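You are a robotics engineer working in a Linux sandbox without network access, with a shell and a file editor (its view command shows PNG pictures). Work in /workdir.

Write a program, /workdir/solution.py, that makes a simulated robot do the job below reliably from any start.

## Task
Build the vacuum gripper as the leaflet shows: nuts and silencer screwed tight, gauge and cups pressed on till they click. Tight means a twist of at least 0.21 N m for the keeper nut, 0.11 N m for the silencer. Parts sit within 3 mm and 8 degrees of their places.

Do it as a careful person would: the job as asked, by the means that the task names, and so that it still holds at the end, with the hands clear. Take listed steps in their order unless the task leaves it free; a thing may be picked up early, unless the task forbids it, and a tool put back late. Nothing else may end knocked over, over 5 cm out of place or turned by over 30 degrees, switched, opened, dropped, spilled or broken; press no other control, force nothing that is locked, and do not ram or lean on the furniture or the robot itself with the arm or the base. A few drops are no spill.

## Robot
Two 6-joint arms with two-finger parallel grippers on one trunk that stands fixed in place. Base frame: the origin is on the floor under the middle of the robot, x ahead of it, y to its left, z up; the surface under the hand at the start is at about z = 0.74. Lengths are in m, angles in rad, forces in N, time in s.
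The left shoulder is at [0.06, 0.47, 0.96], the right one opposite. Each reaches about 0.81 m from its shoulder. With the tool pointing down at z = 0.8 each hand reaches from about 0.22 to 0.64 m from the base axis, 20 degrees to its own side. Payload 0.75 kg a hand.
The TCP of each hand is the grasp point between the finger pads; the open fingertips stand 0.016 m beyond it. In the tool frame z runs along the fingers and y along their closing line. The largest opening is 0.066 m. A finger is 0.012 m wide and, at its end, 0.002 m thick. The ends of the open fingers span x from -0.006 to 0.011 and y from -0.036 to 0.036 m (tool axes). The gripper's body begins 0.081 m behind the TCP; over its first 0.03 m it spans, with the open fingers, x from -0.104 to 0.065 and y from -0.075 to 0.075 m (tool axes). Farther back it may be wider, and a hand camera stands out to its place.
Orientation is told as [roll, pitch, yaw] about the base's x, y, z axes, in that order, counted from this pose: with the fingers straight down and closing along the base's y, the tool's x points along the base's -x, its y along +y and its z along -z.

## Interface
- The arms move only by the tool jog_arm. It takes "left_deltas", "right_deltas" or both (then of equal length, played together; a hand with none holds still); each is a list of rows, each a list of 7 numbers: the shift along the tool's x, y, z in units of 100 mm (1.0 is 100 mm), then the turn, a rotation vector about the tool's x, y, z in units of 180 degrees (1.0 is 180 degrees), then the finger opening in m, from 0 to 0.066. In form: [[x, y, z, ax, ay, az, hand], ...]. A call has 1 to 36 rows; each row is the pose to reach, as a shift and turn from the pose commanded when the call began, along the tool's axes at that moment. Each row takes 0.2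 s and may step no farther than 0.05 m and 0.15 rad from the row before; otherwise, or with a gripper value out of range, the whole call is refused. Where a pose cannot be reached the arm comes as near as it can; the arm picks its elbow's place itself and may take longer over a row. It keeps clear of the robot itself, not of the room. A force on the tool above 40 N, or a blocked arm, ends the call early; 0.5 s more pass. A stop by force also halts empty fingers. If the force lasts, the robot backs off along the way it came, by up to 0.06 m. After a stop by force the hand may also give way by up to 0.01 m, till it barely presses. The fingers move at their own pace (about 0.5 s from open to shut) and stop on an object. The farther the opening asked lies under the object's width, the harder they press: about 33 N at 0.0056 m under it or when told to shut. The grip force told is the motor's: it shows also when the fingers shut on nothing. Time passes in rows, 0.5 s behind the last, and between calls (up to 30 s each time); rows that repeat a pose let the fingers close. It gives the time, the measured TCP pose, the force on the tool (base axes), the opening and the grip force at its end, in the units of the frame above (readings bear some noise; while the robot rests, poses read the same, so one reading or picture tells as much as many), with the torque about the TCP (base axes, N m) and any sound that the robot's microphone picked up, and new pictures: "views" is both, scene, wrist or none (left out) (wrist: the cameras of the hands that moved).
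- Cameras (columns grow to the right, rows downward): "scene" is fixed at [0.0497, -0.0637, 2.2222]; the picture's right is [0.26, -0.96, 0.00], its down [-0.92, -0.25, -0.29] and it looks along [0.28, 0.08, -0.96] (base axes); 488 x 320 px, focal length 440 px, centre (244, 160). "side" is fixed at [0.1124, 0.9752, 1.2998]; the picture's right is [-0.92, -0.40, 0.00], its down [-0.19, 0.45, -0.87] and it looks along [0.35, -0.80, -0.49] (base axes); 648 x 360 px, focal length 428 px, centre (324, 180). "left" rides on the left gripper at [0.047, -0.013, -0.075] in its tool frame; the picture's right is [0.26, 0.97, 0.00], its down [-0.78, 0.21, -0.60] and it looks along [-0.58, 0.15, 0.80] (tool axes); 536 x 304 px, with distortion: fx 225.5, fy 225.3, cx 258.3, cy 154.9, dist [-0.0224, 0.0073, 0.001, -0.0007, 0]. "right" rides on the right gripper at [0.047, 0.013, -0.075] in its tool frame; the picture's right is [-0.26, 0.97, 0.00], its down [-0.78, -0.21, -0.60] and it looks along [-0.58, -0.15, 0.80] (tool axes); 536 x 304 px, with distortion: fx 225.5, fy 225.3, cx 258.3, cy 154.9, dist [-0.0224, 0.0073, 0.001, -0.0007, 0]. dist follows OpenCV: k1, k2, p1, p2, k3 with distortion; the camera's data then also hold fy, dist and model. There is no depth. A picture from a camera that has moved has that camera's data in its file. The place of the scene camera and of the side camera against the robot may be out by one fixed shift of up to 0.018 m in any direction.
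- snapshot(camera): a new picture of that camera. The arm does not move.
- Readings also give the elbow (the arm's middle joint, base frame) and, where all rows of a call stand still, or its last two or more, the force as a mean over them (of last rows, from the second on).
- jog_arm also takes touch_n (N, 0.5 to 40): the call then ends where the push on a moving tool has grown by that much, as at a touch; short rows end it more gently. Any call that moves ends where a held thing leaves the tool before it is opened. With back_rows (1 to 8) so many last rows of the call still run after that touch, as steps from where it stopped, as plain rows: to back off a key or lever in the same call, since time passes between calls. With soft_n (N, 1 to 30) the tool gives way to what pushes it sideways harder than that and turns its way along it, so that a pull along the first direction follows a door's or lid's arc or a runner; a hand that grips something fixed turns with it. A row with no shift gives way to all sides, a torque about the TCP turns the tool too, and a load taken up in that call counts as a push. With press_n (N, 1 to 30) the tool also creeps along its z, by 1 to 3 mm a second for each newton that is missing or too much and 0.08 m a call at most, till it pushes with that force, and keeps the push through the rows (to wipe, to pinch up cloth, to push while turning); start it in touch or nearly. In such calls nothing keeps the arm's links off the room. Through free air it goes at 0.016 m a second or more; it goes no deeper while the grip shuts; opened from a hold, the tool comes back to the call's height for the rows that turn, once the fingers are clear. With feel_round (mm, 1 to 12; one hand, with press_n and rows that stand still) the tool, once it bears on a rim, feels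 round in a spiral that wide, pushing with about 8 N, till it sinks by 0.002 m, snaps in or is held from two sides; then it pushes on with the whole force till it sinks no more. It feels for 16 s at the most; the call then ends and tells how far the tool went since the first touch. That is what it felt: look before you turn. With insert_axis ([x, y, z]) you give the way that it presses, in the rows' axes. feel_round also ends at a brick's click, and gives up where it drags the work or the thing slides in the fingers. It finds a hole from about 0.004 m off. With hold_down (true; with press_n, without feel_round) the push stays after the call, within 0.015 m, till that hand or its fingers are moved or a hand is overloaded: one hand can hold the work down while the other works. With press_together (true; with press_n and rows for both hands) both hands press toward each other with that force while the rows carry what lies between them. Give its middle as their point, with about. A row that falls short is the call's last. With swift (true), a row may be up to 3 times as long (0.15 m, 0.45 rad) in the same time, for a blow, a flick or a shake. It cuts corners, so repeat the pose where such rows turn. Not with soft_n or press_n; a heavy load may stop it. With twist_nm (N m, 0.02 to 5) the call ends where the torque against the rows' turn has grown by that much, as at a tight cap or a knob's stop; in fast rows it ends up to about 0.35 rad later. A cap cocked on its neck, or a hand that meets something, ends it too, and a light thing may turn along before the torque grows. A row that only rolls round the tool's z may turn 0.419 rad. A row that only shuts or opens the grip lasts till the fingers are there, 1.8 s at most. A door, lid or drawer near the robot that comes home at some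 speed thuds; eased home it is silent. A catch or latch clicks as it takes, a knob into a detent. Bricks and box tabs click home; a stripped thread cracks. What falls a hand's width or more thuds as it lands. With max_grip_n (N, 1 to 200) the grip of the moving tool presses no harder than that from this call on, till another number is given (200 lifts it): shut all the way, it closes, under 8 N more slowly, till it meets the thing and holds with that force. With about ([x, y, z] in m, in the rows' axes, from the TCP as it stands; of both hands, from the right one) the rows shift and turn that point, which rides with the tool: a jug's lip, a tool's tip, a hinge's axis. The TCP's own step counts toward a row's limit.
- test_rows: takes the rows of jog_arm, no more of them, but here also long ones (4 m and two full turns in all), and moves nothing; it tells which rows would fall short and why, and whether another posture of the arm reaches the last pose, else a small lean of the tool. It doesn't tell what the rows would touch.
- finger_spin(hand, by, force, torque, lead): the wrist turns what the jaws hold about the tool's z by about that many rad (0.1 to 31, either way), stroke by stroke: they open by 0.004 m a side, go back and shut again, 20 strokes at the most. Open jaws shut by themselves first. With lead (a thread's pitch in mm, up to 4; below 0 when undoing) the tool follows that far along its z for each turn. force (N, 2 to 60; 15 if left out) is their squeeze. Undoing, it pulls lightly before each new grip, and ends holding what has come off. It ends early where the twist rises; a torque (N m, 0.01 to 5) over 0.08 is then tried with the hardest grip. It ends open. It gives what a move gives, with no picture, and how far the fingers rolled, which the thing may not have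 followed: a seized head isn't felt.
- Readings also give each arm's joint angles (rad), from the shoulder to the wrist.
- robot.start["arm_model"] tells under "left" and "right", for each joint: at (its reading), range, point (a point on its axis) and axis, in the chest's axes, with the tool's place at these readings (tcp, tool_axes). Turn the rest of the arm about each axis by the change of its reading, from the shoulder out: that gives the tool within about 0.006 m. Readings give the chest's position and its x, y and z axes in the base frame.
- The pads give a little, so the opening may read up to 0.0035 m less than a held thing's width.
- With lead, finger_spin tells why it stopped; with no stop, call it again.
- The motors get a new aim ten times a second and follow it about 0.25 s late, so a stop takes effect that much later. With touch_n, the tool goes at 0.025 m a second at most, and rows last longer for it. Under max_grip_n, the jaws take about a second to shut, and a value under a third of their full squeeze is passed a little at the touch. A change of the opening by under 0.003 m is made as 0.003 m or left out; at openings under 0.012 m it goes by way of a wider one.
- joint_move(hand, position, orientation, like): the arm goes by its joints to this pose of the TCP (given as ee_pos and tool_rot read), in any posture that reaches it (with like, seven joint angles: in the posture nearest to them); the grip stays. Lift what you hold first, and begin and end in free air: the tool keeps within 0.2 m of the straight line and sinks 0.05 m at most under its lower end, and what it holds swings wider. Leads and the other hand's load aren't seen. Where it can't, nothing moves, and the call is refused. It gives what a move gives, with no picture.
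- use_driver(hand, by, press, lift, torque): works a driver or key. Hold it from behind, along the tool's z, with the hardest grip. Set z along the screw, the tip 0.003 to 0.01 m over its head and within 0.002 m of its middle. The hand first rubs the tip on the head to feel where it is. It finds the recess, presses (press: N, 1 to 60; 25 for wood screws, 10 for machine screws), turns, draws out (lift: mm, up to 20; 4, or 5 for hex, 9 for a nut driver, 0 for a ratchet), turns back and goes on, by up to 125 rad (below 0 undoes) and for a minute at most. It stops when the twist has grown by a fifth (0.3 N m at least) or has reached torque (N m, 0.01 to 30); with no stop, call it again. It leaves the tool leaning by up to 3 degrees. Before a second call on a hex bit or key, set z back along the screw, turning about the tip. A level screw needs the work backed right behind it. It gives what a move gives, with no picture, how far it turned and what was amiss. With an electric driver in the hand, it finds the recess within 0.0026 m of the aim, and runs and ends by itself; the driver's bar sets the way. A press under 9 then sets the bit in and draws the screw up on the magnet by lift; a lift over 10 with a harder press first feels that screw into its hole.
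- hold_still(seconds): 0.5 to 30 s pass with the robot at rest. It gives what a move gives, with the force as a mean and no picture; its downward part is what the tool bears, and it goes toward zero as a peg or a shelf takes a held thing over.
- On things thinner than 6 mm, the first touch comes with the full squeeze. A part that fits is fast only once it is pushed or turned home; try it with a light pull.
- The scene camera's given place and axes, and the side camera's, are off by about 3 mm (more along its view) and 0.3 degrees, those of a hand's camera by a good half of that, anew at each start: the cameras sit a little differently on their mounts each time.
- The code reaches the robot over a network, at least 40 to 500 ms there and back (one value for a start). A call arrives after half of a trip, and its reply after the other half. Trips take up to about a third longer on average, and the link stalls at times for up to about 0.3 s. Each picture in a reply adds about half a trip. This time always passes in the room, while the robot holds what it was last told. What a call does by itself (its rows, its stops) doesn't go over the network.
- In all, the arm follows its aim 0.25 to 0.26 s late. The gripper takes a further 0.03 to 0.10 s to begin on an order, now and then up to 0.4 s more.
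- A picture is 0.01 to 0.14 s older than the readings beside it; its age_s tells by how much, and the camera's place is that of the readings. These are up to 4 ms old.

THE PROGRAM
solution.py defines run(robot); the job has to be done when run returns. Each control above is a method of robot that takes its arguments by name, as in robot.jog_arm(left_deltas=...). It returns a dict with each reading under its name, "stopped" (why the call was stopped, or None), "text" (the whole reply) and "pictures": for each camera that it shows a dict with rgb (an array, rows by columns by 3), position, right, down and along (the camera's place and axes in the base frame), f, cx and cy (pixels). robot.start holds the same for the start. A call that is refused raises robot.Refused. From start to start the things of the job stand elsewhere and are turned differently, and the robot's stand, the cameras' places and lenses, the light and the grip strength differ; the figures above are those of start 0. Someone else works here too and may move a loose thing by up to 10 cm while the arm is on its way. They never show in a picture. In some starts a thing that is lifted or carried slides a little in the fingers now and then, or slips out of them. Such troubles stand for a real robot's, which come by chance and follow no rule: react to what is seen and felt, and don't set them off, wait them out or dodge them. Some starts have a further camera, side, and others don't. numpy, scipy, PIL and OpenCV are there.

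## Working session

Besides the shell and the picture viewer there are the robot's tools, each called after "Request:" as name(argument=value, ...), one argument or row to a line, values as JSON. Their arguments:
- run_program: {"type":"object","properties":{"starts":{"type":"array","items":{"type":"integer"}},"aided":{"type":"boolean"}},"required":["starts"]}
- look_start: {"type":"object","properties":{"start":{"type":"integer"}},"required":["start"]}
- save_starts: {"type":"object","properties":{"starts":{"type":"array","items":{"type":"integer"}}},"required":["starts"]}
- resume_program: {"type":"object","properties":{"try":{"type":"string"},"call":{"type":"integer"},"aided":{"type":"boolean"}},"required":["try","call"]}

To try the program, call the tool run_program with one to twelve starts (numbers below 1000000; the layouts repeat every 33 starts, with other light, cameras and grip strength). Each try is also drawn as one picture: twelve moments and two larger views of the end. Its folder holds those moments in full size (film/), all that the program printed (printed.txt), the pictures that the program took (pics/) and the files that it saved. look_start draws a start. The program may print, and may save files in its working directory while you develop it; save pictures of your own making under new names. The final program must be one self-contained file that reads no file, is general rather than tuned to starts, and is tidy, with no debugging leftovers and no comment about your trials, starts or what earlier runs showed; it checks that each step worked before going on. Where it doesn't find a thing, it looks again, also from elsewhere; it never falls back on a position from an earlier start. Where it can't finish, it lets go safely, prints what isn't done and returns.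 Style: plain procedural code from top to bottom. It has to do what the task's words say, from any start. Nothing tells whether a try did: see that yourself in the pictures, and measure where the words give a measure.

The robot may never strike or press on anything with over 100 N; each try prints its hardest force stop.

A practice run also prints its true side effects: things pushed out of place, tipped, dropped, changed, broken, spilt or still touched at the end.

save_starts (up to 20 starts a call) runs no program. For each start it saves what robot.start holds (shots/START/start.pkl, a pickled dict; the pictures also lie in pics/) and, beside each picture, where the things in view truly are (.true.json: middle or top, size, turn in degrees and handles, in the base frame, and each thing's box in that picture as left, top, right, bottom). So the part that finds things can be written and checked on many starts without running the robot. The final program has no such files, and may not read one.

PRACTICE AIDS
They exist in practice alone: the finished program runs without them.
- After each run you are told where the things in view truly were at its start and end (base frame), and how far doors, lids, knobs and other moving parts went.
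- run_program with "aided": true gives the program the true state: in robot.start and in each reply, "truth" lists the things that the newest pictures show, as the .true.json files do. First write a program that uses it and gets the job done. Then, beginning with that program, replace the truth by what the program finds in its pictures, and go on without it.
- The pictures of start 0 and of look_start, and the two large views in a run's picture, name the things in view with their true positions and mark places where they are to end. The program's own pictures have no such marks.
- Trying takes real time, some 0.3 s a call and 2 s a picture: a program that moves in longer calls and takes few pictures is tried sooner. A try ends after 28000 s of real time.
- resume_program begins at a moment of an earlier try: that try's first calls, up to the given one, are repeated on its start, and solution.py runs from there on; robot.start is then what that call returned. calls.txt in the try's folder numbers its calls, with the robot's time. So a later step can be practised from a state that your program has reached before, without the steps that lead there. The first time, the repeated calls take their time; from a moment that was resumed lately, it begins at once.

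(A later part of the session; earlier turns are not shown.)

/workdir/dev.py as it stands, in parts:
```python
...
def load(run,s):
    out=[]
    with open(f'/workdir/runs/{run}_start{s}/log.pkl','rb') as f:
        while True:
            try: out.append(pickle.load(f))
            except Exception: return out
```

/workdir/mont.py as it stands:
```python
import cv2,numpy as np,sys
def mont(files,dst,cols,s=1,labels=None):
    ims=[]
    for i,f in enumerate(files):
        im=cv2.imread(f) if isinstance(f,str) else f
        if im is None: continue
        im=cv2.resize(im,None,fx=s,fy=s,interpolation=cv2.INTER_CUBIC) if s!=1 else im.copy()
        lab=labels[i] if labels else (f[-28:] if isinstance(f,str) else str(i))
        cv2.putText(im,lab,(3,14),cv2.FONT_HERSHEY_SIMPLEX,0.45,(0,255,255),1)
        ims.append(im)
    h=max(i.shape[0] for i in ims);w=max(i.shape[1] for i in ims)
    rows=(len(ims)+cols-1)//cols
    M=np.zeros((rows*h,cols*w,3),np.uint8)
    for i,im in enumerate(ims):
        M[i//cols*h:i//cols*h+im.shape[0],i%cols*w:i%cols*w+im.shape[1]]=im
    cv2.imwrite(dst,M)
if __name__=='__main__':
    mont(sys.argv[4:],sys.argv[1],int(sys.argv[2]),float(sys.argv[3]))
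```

```bash
cd /workdir && cat dev.py; echo -----; cat hooks.py; echo ----; cat sv.py; echo; ls runs/030_start408/pics | sed -n 1,12p; cat runs/030_start408/pics/363_scene.json; ls runs/030_start408/pics | grep png | sort -n | awk -F_ '$1>340 && $1<500' | tr '\n' ' '; cat runs/030_start408/pics/$(ls runs/030_start408/pics | grep left.json | sort -n | sed -n 20p)
```

```text
"""development helpers: logging robot"""
from core import *
import core,pickle,time
class Enough(BaseException): pass
class Logged:
    def __init__(s,robot,sim=1e9,real=1e9,built=99):
        s.r=robot;s.start=robot.start;s.Refused=robot.Refused;s.f=open('log.pkl','wb');s.n=0;s.tag='';s.put('start',{},robot.start);s.lim=sim,real,built;s.t0=time.time();s.last=robot.start;s.t=0
    def put(s,name,kw,r):
        st={a['name']:dict({k:np.copy(a[k]) for k in('command','way','offsets','mount')},held=a['held'] and a['held']['kind']['name'],inhand=a.get('in hand')) for a in world.get('arms',[])}
        parts=[(p['kind']['name'],p['T'],p['seen'],p['built'],p.get('fast')) for p in world.get('parts',[])]
        pickle.dump(dict(n=s.n,call=name,kw=kw,r=r,tag=s.tag,arms=st,plate=world.get('plate'),parts=parts,errors=world.get('errors'),guess=world.get('plate guess'),doubt=world.get('doubt') if name=='snapshot' else None),s.f);s.f.flush();s.n+=1
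    def __getattr__(s,name):
        def call(**kw):
            if s.t>s.lim[0] or time.time()-s.t0>s.lim[1] or sum(p['built'] for p in world.get('parts',[]))>=s.lim[2]: raise Enough
            r=getattr(s.r,name)(**kw);s.put(name,kw,r);s.last=r;s.t=r.get('time_s',s.t);return r
        return call
def dev_run(robot,**kw):
    R=Logged(robot,**kw)
    try: core.run(R)
    except Enough: print('cut')
    except Exception as e:
        import traceback;say(traceback.format_exc());print('CRASH',repr(e),traceback.extract_tb(e.__traceback__)[-1].name)
    print('built',sum(p['built'] for p in world.get('parts',[])),'sim %.0f real %.0f calls %d'%(R.t,time.time()-R.t0,R.n))
def load(run,s):
    out=[]
    with open(f'/workdir/runs/{run}_start{s}/log.pkl','rb') as f:
        while True:
            try: out.append(pickle.load(f))
            except Exception: return out
-----
# development hooks
NAMES={'bronze filter':'filter','cup stem':'stem','keeper bar':'bar','ejector cartridge':'cartridge','bellows cup':'cup','keeper nut':'nut'}
import time
LOG=[];T0=time.time();SHOW=[True]
def say(*a):
    if not LOG: LOG.append(open('notes.txt','w'))
    print('%4.0f/%.0f #%d'%(world['reply']['time_s'] if 'reply' in world else 0,time.time()-T0,getattr(world.get('robot'),'n',0)),*a,file=LOG[0]);LOG[0].flush()
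def mm(v,d=1): return str(np.round(np.asarray(v)*1000,d).tolist()).replace(', ',' ').replace('.0 ',' ').replace('.0]',']')
def fs(f): return 'none' if not f else 'm%.2f n%.0f s%.0f'%(f['match'],f['count'],f['surprise'])
def change(A,B): return mm(B[:3,3]-A[:3,3])+mm(turn_vector(B[:3,:3]@A[:3,:3].T),0)
def draw(view,items,scale=2,others=(),gamma=0.7):
    im=(255*(view['rgb'].clip(0,255)/255)**gamma).astype(np.uint8)[...,::-1]
    im=cv2.resize(im,None,fx=scale,fy=scale,interpolation=cv2.INTER_CUBIC)
    for model,T in items:
        for u,v in (pixels(view,visible_edges(view,model,T,others)[0])+0.5)*scale-0.5:
            cv2.circle(im,(int(round(u*16)),int(round(v*16))),10,(0,255,255),-1,cv2.LINE_AA,4)
    return im
def show(view,items,name):
    if SHOW[0]: cv2.imwrite('%04d_%s.jpg'%(world['robot'].n,name),draw(view,items),[1,80])
def truth_of(name,p):
    r=getattr(world['robot'],'last',{});T=[t for t in r.get('truth') or [] if NAMES.get(t['name'],t['name'].split()[-1])==name]
    if not T: return ''
    t=min(T,key=lambda t:np.linalg.norm(np.array(t['centre'][:2])-p[:2]));return 'TRUE %s foot %s tilt %s yaw %s'%(mm(t['centre'][:2]),mm(t['foot_top_z'][0]),t['tilt'],t['yaw'])
def forces(arm):
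    r=world['reply'];n=arm['name'];return 'F',np.round(r.get(n+'_mean force') or r[n+'_force'],0).tolist(),'M',r[n+'_ft_torque'],'op',mm(arm['opening']),r['stopped'] or '',*[l for l in r['text'].split('\n') if any(w in l.lower() for w in('sound','click','crack','thud','heard','reach'))]
----
"""offline scene survey on logged parked pictures: python sv.py RUN [starts]"""
from dev import *
import geo,sys,mont,time,glob,re
core.say=lambda *a:None
def survey_of(run,s):
    world.clear();L=load(run,s);st=L[0]['r'];e=[e for e in L if e['call']=='snapshot' and 'scene' in e['r']['pictures']][0]
    world.update(built=list(PLATE),arms=[make_arm(h,st) for h in('left','right')],empty=[],handled=set(),leeway=0.0)
    world['parts']=[dict(kind=k,T=None,seen=False,built=False) for k in KINDS.values() for _ in range(k['count'])]
    v=make_view('scene',e['r']['pictures']['scene']);find_table(v);P=find_plate(v)
    if P is None: return v,None,None
    v['T']=shifted(v['T'],UP*(PLATE_TOP-P[2,3]));P[2,3]=PLATE_TOP;world['plate']=P;survey_scene(v)
    return v,P,e['r'].get('truth') or geo.truth(s%33)
def picture(v):
    im=cv2.resize(v['rgb'].astype(np.uint8)[...,::-1],None,fx=2,fy=2,interpolation=cv2.INTER_CUBIC);px=lambda P:np.rint((pixels(v,apply(inverse(v['T']),P))+0.5)*2-0.5).astype(np.int32)
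    cv2.polylines(im,[px(np.column_stack([world['table'],np.full(len(world['table']),TABLE)]))],True,(255,255,0))
    for pts,m in world['covers']: cv2.polylines(im,[cv2.convexHull(px(pts))],True,(255,0,255))
    for u in px(apply(world['plate'],[(0,-0.118,0)])): cv2.circle(im,tuple(u),9,(0,255,0))
    for p in world['parts']:
        if p['T'] is not None:
            h=cv2.convexHull(px(apply(p['T'],p['kind']['corners'])));cv2.polylines(im,[h],True,(0,255,255));cv2.putText(im,p['kind']['name'][:3],tuple(h[:,0].max(0)),0,0.4,(255,255,255))
    return im
def starts(run): return sorted(int(re.search(r'start(\d+)',f)[1]) for f in glob.glob('/workdir/runs/%s_start*'%run))
if __name__=='__main__':
 for run in sys.argv[1].split(','):
  for s in list(map(int,sys.argv[2:])) or starts(run):
    t=time.time();v,P,tr=survey_of(run,s)
    if P is None: print(s,'NO PLATE');continue
    cv2.imwrite('v/s%d.jpg'%s,picture(v));E=[];out=[]
    for x in tr:
        if x['name'] not in NAMES: continue
        C=[p for p in world['parts'] if p['T'] is not None and p['kind']['name']==NAMES[x['name']]]
        d=[middle_of(p)[:2]-x['centre'][:2] for p in C];k=np.argmin([np.linalg.norm(a) for a in d]) if C else None
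        if k is None or np.linalg.norm(d[k])>0.03: out.append('miss:%s%s'%(NAMES[x['name']],'' if 'box' in x else '(hid)'))
        else:
            E.append(d[k])
            if upright(C[k]['T'])!=(x['tilt']<10): out.append('tilt:'+NAMES[x['name']])
    E=np.array(E);E-=np.median(E,0)
    print(s,'%.1fs'%(time.time()-t),mm(P[:2,3],0),'yaw %.1f'%math.degrees(yaw_of(P)),'furn',len(world['furniture']),'err %.1f'%(1000*np.linalg.norm(E,axis=1).max()),'low',*['%s%.2f'%(p['kind']['name'][:3],p['score']) for p in world['parts'] if p['T'] is not None and p['score']<0.45],'lying',*[p['kind']['name'] for p in world['parts'] if p['T'] is not None and not upright(p['T'])],'lost',*[p['kind']['name'] for p in world['parts'] if p['T'] is None],*out)

000_left.json
000_left.png
000_right.json
000_right.png
000_scene.json
000_scene.png
000_side.json
000_side.png
004_scene.json
004_scene.png
007_left.json
007_left.png
{"position": [0.7026, 0.248, 2.2257], "right": [-0.6927, 0.7213, 0.0], "down": [0.695, 0.6674, -0.2676], "along": [-0.193, -0.1853, -0.9635], "f": 401.6, "cx": 244.0, "cy": 160.0, "age_s": 0.022}354_left.png 358_scene.png 360_left.png 363_scene.png 365_left.png 367_left.png 369_left.png 372_left.png 374_left.png 377_left.png 379_left.png 387_left.png 390_right.png 394_scene.png 396_right.png 398_right.png 400_right.png 402_right.png 404_right.png 406_right.png 408_right.png 412_right.png 415_right.png 417_right.png 419_right.png 421_right.png 423_right.png 425_right.png 427_right.png 429_right.png 436_right.png 438_right.png 441_right.png 443_right.png 445_right.png 447_right.png 449_right.png 452_scene.png 454_right.png 456_right.png 458_right.png 460_right.png 462_right.png 465_right.png 467_right.png 469_right.png 471_right.png 473_right.png 475_right.png 477_right.png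 479_right.png 482_right.png 485_scene.png 487_right.png 489_right.png 492_left.png 494_left.png 496_left.png {"position": [0.5038, 0.4833, 0.8771], "right": [-0.26, 0.9653, 0.0249], "down": [0.7918, 0.1984, 0.5776], "along": [0.5527, 0.1698, -0.8159], "f": 225.5, "cx": 258.3, "cy": 154.9, "fy": 225.3, "dist": [-0.0224, 0.0073, 0.001, -0.0007, 0], "model": "radial", "age_s": 0.038}
```

```bash
cd /workdir && P=runs/030_start408/pics && python mont.py v/a.jpg 4 0.75 $(ls $P | grep png | sort -n | awk -F_ '$1>=358 && $1<=430' | sed "s#^#$P/#") && python mont.py v/b.jpg 4 0.75 $(ls $P | grep png | sort -n | awk -F_ '$1>430 && $1<=500' | sed "s#^#$P/#")
```

```text
(no output)
```

View /workdir/v/a.jpg

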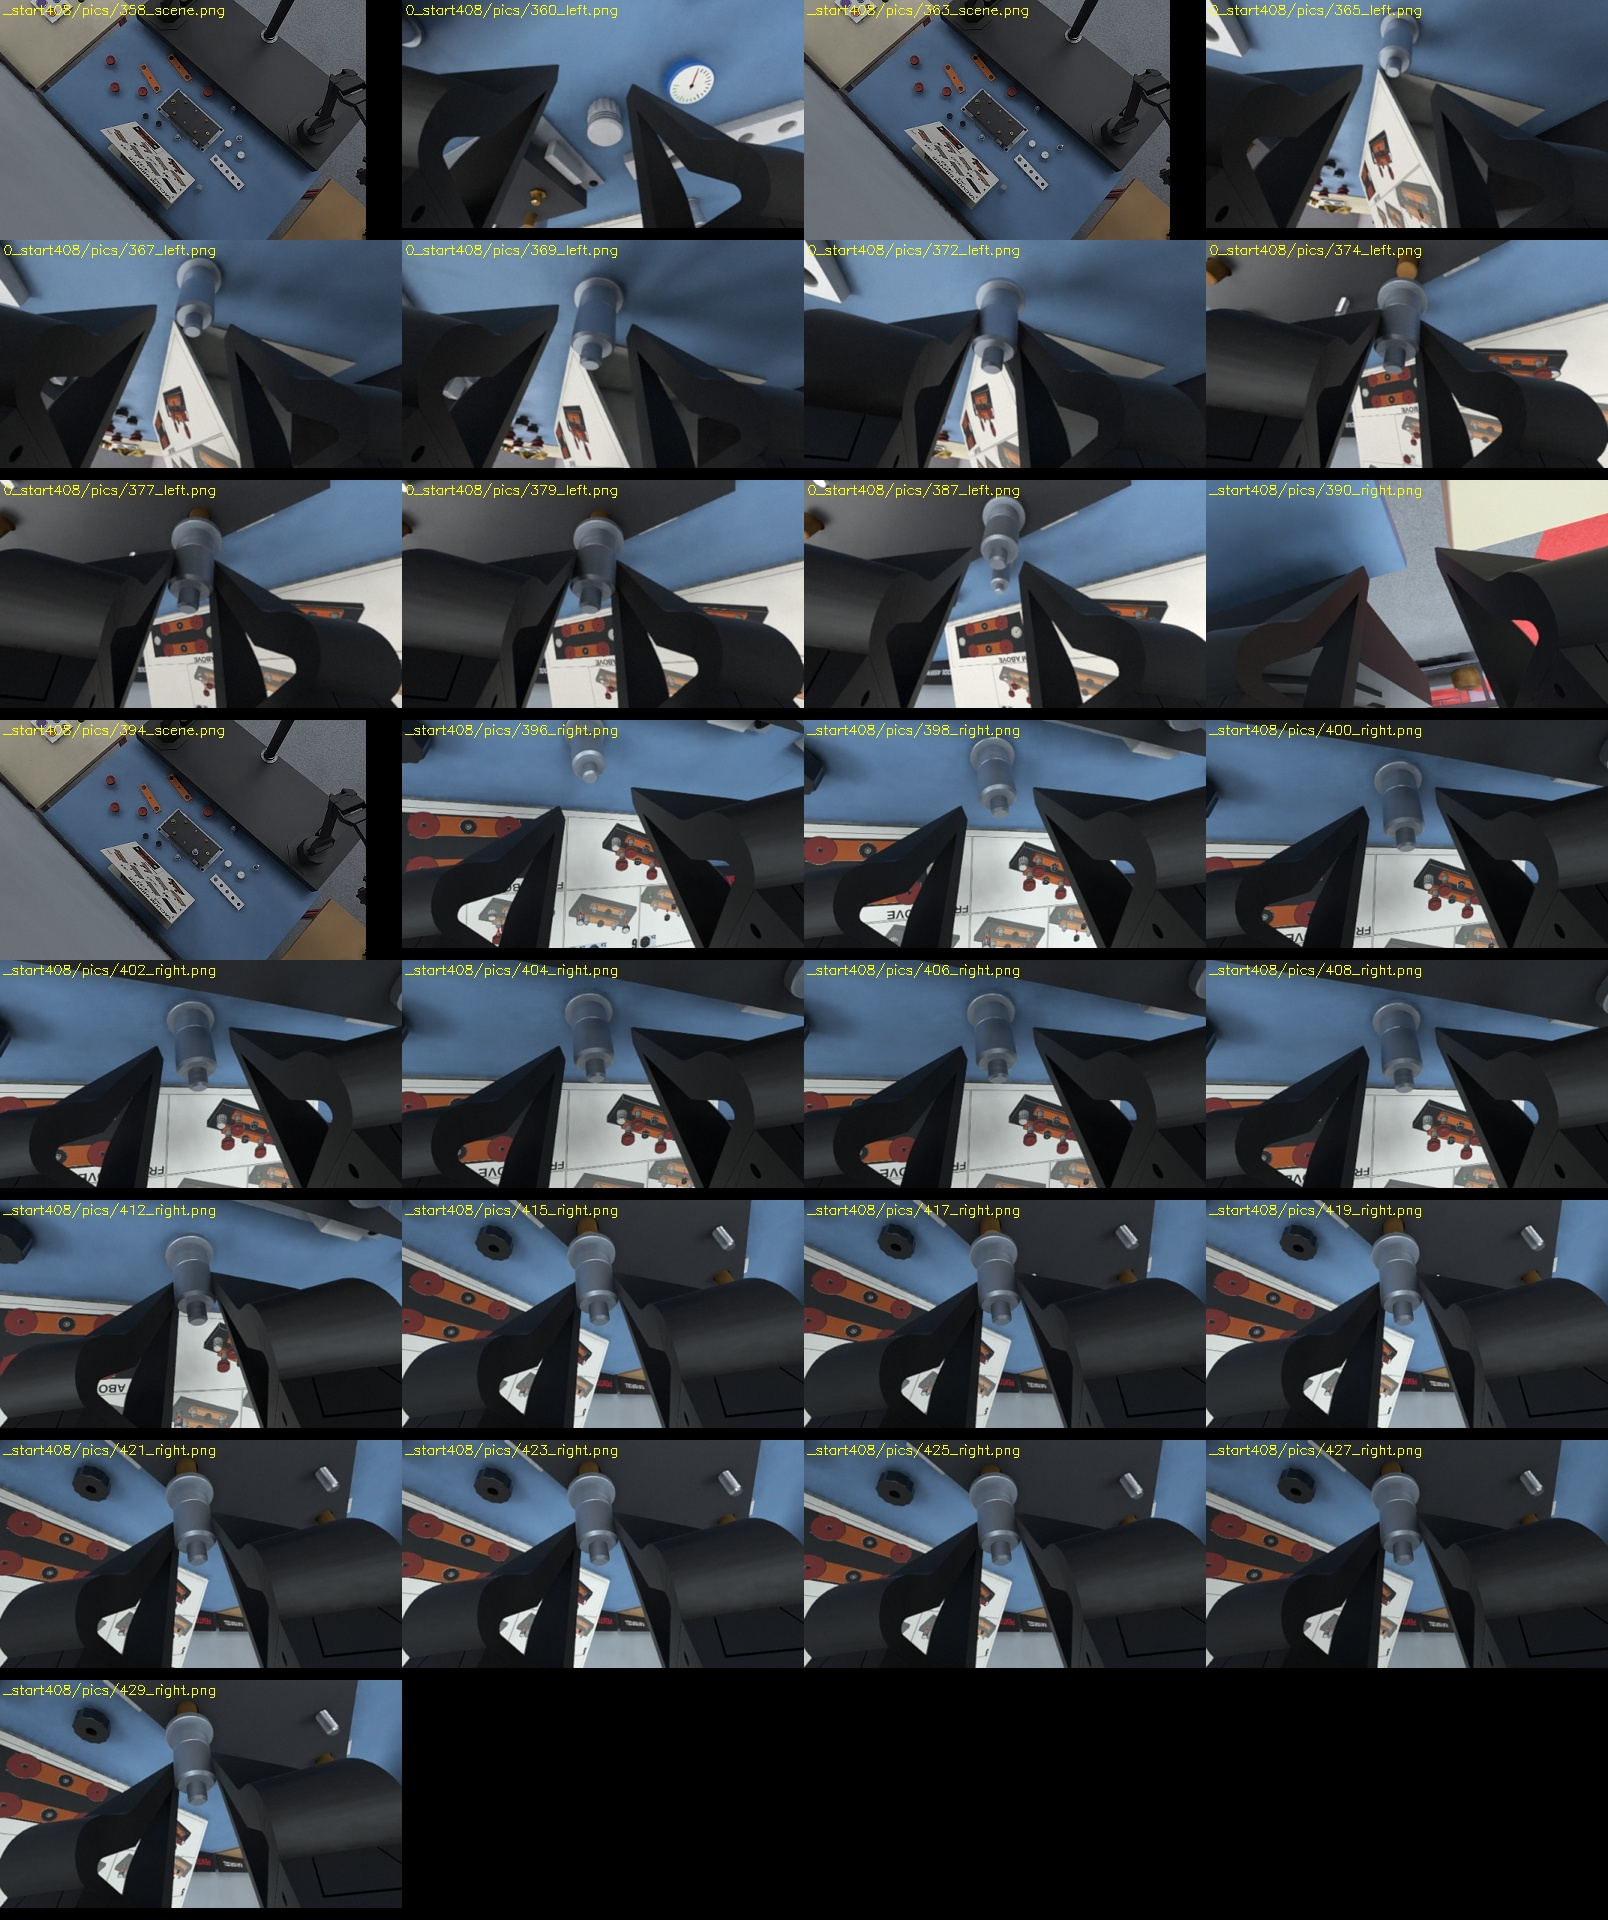

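View /workdir/v/b.jpg

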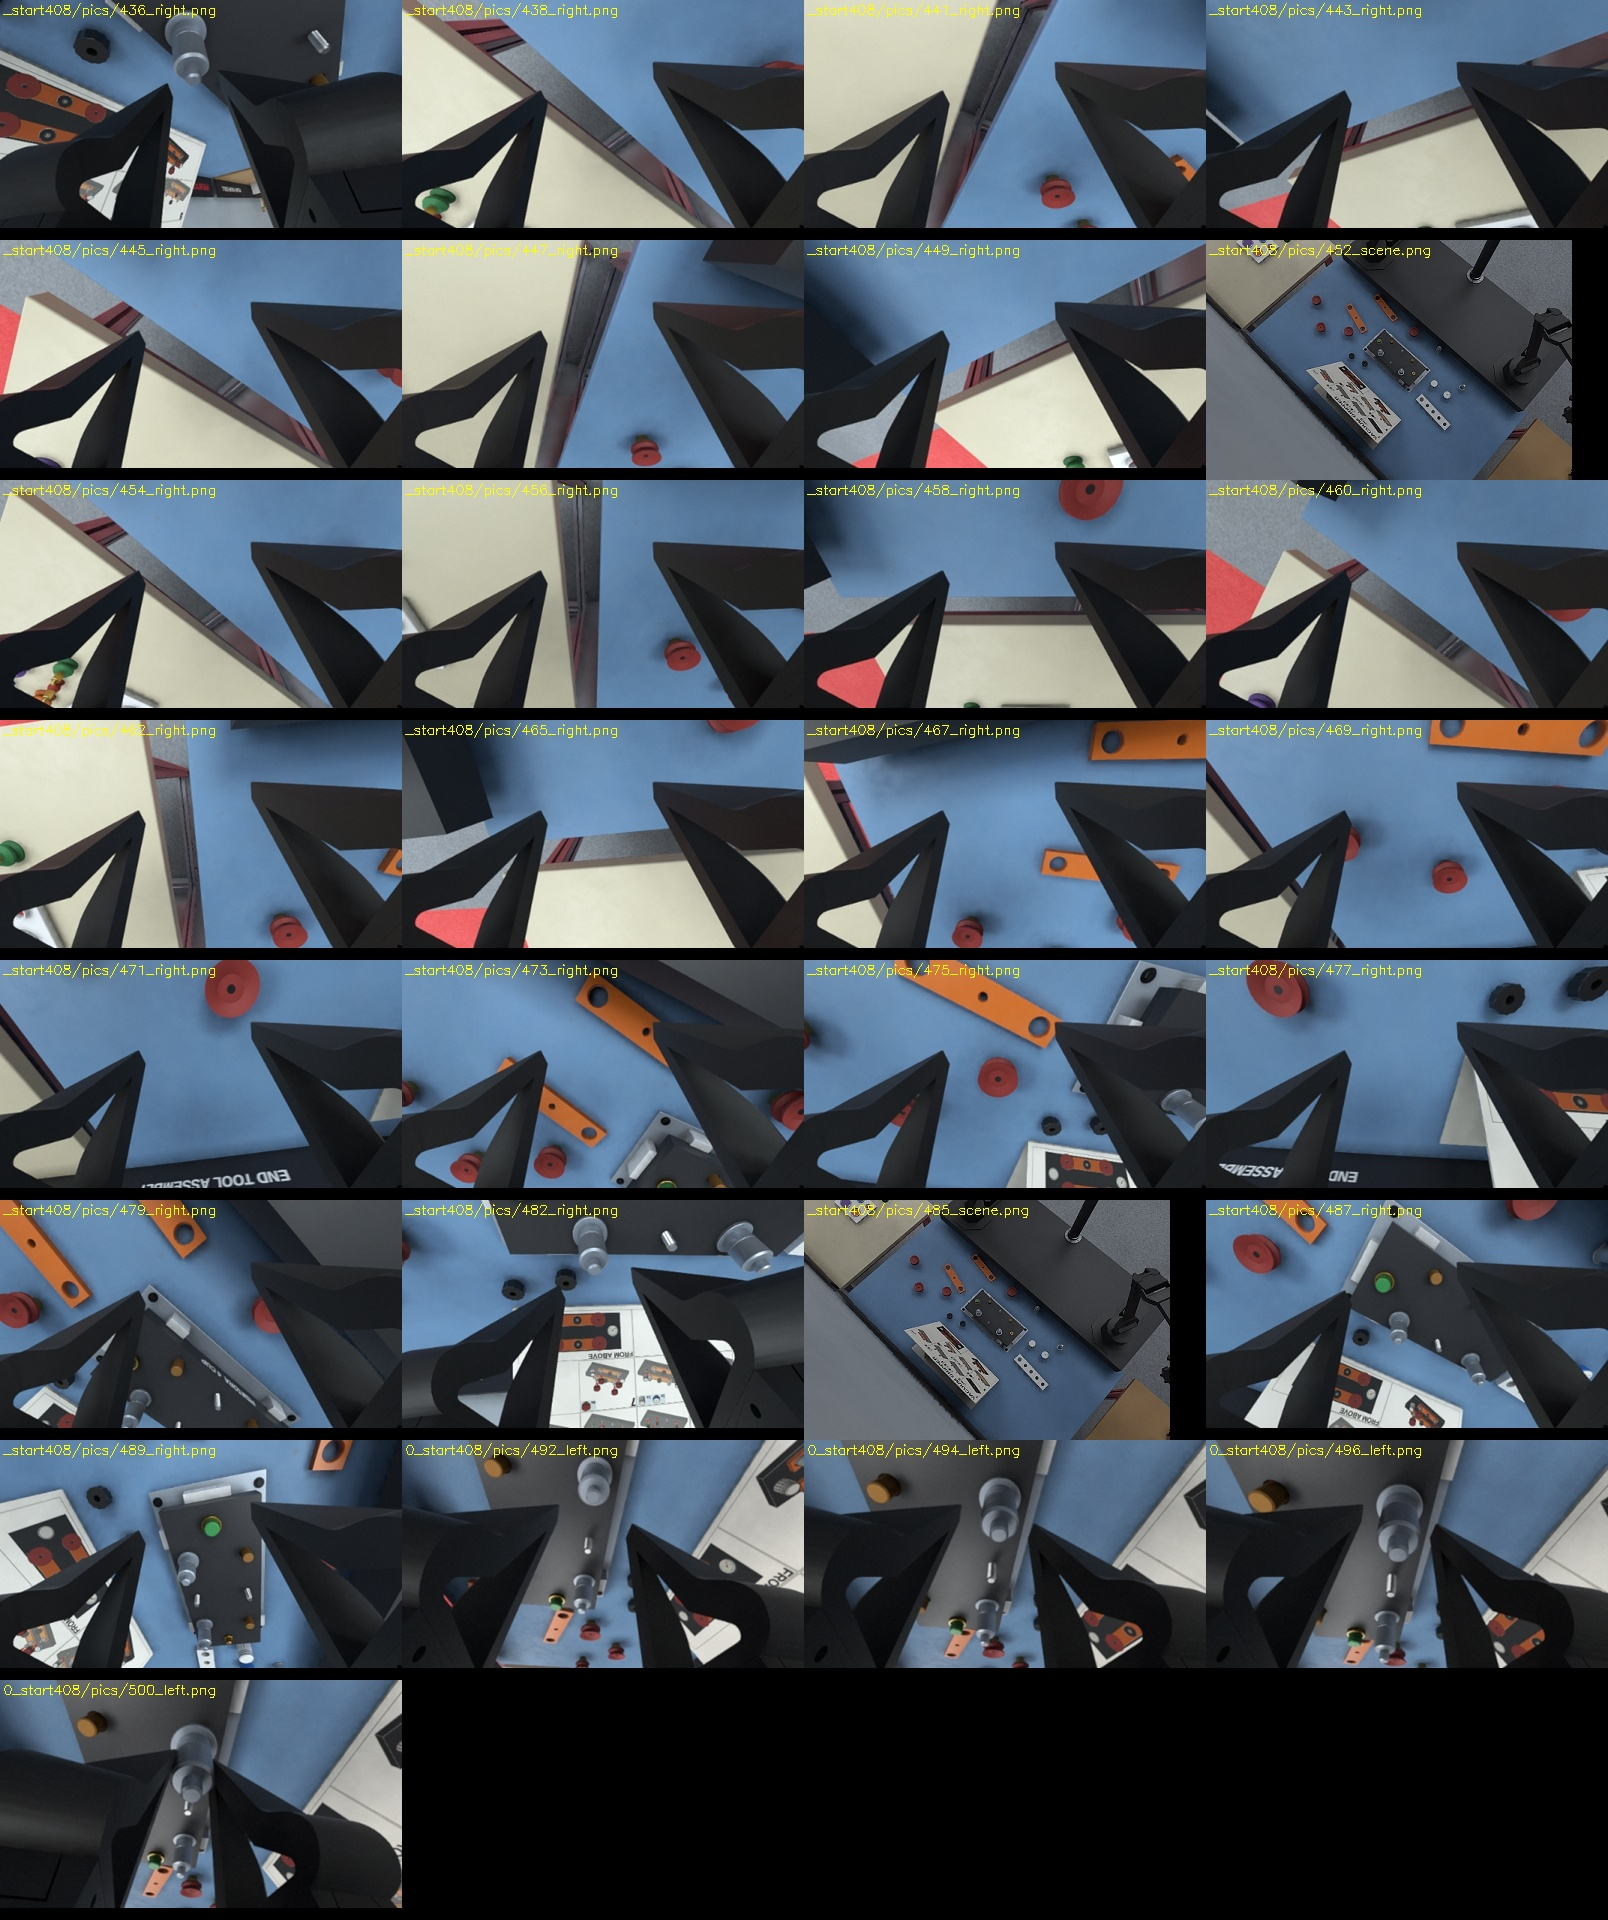

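View /workdir/runs/030_start414/film.png

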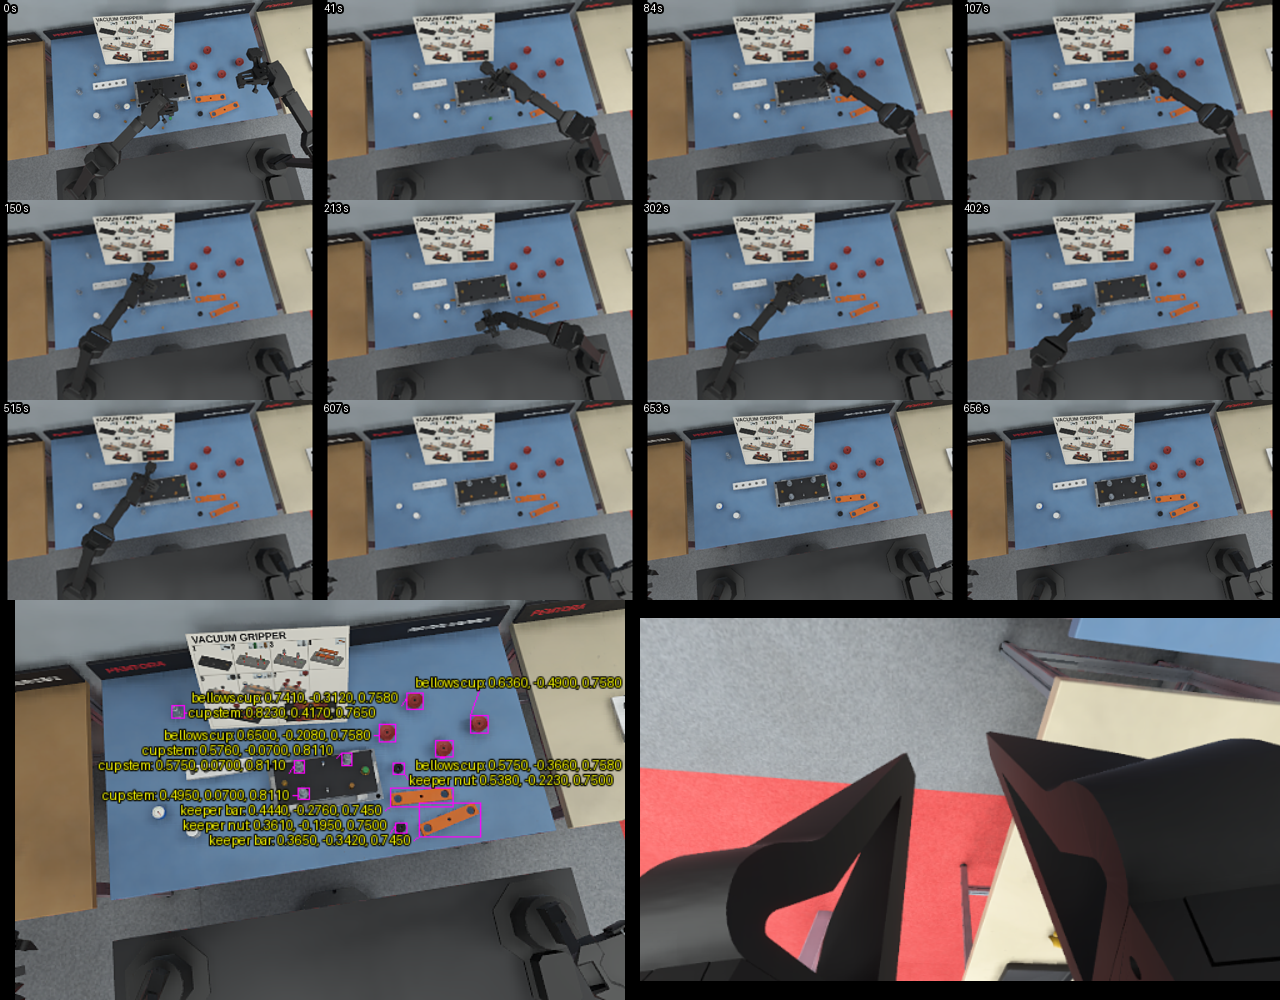

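View /workdir/runs/030_start426/film.png

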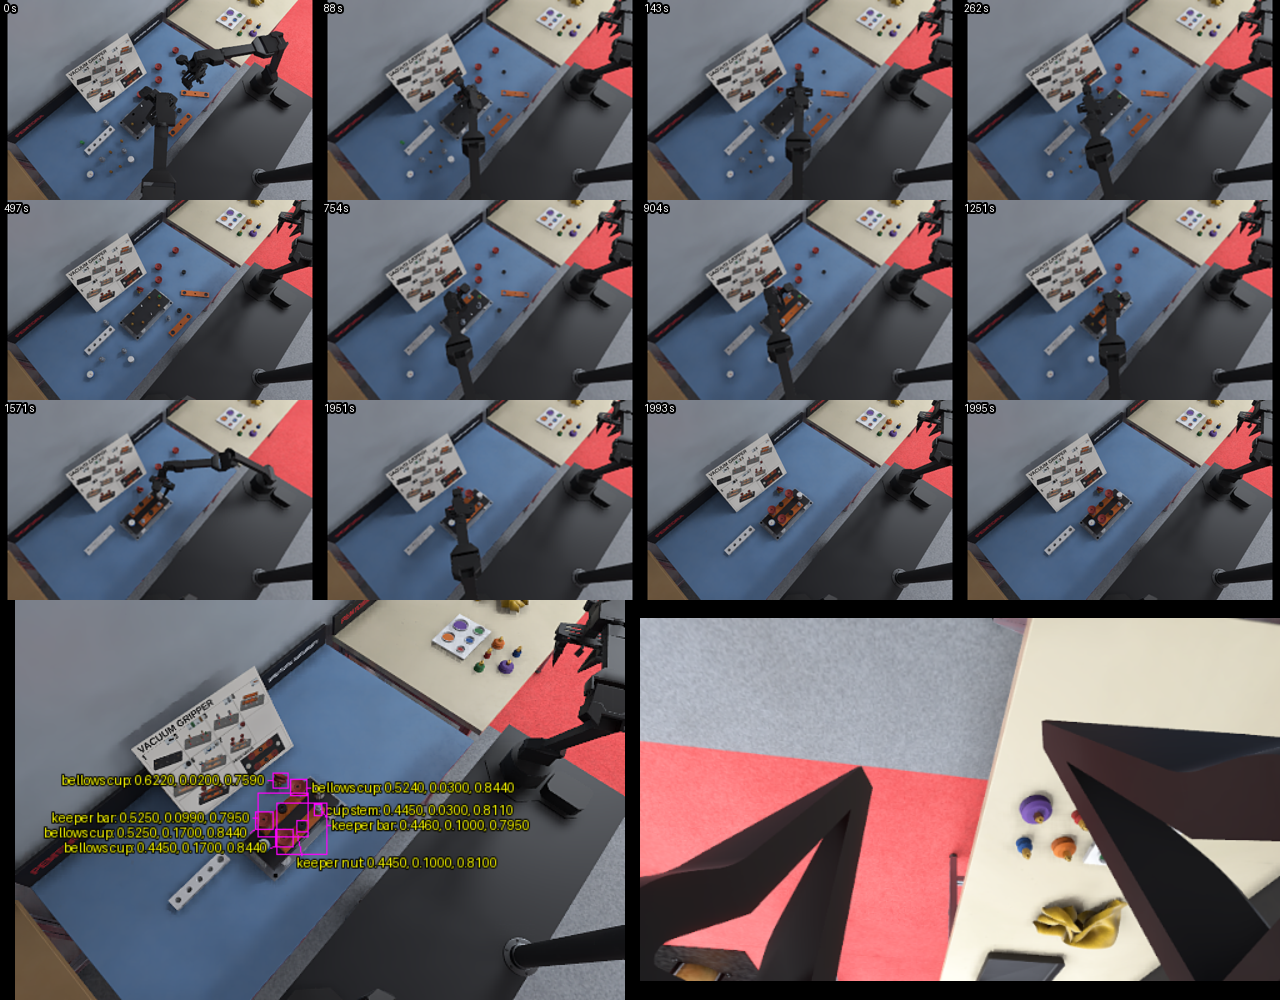

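View /workdir/runs/030_start423/film.png

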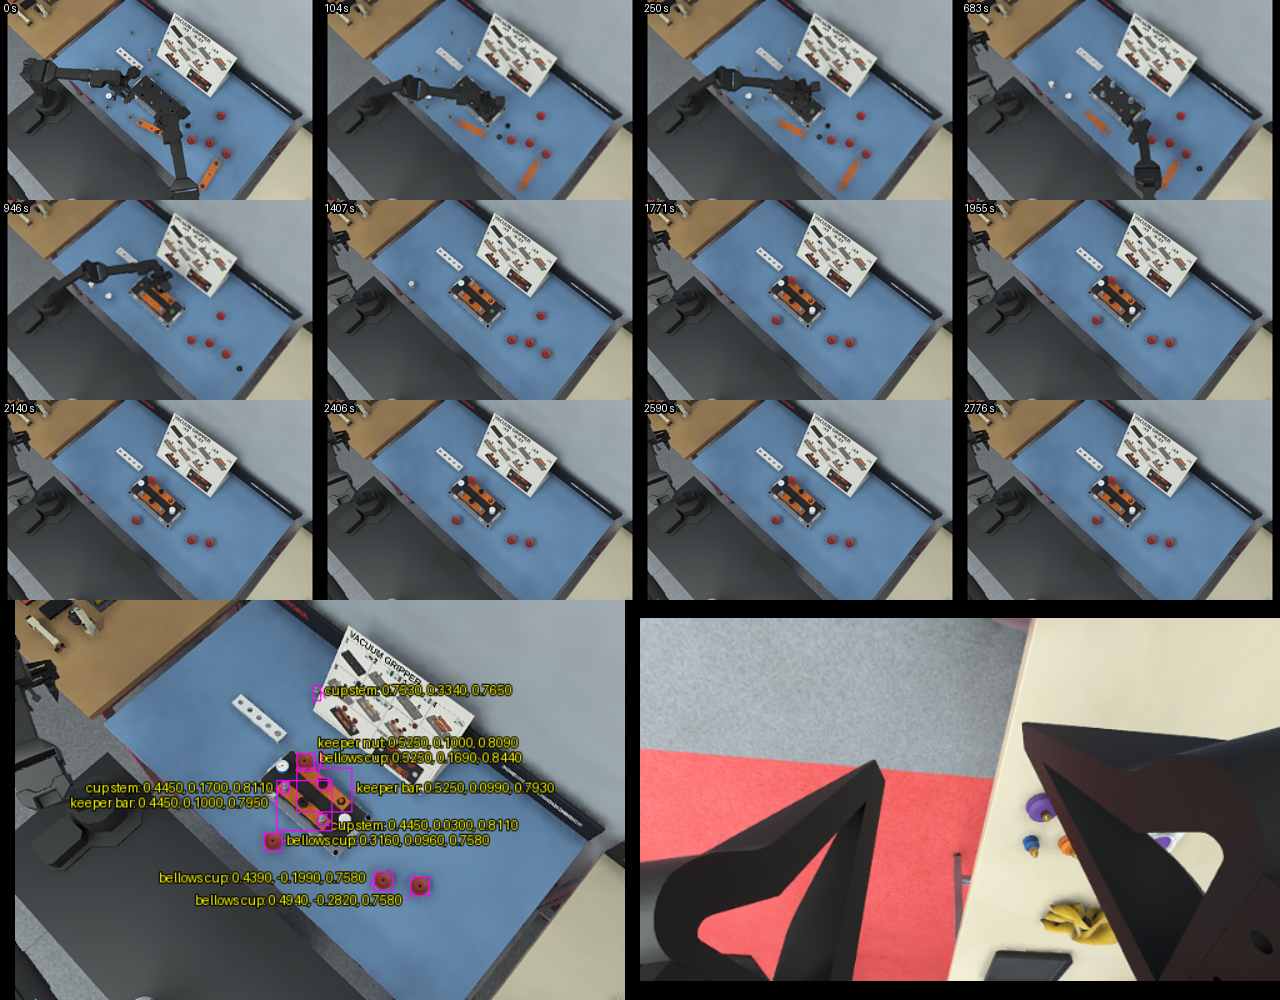

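```bash
cd /workdir && for s in 414 423 426; do echo $s $(ls runs/030_start$s/pics | grep scene.png | sort -n | tr '\n' ' '); done
python - <<'E'
import cv2,json,numpy as np,glob,re,mont
def crops(s,pt,half=28,maxn=12):
    ims=[];lab=[]
    for f in sorted(glob.glob(f'runs/030_start{s}/pics/*_scene.png'),key=lambda f:int(re.search(r'/(\d+)_scene',f)[1]))[:maxn]:
        j=json.load(open(f[:-3]+'json'));d=np.array(pt)-j['position'];u=j['cx']+j['f']*(d@j['right'])/(d@j['along']);v=j['cy']+j['f']*(d@j['down'])/(d@j['along'])
        im=cv2.imread(f);ims.append(cv2.getRectSubPix(im,(2*half,2*half),(u,v)));lab.append('%d:%s'%(s,re.search(r'/(\d+)_scene',f)[1]))
    return ims,lab
A=[];L=[]
for s,pt in((414,[0.77,0.39,0.76]),(423,[0.72,0.34,0.76]),(426,[0.6,0.02,0.76])):
    a,l=crops(s,pt,maxn=8);A+=a+[np.zeros_like(a[0])]*(8-len(a));L+=l+['']*(8-len(a))
mont.mont(A,'v/a.jpg',8,3.5,L)
E
```

```text
414 000_scene.png 004_scene.png 030_scene.png 098_scene.png 292_scene.png 382_scene.png 404_scene.png 522_scene.png 523_scene.png 524_scene.png 525_scene.png
423 000_scene.png 004_scene.png 030_scene.png 103_scene.png 344_scene.png 432_scene.png 437_scene.png 527_scene.png 563_scene.png 652_scene.png 827_scene.png 862_scene.png 957_scene.png 1066_scene.png 1090_scene.png 1114_scene.png 1138_scene.png 1164_scene.png 1192_scene.png 1216_scene.png 1242_scene.png 1266_scene.png 1290_scene.png 1314_scene.png 1338_scene.png 1362_scene.png 1386_scene.png 1410_scene.png 1436_scene.png 1462_scene.png 1486_scene.png 1510_scene.png 1534_scene.png 1564_scene.png 1588_scene.png
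426 000_scene.png 005_scene.png 031_scene.png 052_scene.png 129_scene.png 367_scene.png 527_scene.png 607_scene.png 789_scene.png 802_scene.png 837_scene.png 919_scene.png 941_scene.png 1110_scene.png 1115_scene.png 1116_scene.png 1117_scene.png
```

View /workdir/v/a.jpg

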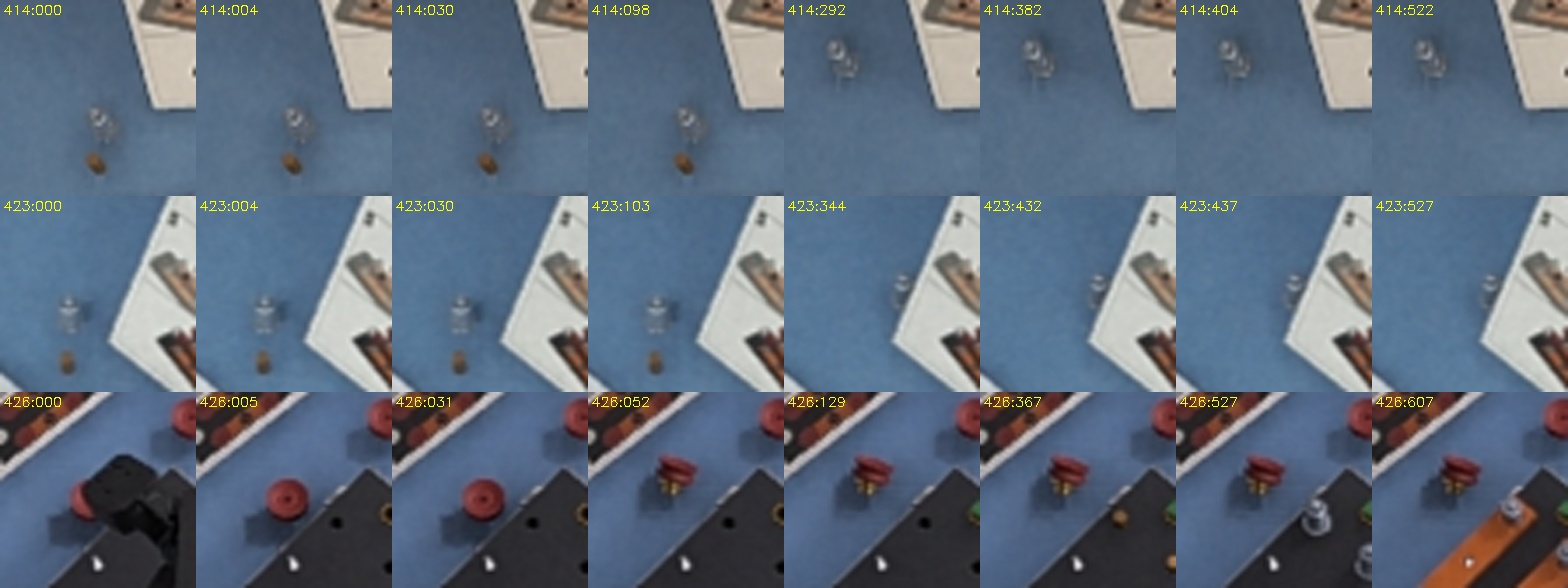

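```bash
cd /workdir && python - <<'E'
import cv2,json,numpy as np,glob,re,mont
def near(s,pt,a,b,r=0.16):
    out=[]
    for f in sorted(glob.glob(f'runs/030_start{s}/pics/*.png'),key=lambda f:int(re.search(r'/(\d+)_[a-z]+.png',f)[1])):
        n=int(re.search(r'/(\d+)_[a-z]+.png',f)[1])
        if a<=n<=b and 'scene' not in f and 'side' not in f:
            j=json.load(open(f[:-3]+'json'))
            if np.linalg.norm(np.array(j['position'][:2])-pt)<r: out.append(f)
    return out
A=near(414,[0.7,0.39],98,530);B=near(423,[0.68,0.34],103,700,0.2);C=near(426,[0.56,0.02],31,52,0.3)
print(len(A),len(B),len(C))
mont.mont(A[:6]+B[:10]+C[:8],'v/a.jpg',4,0.75)
E
```

```text
8 9 5
```

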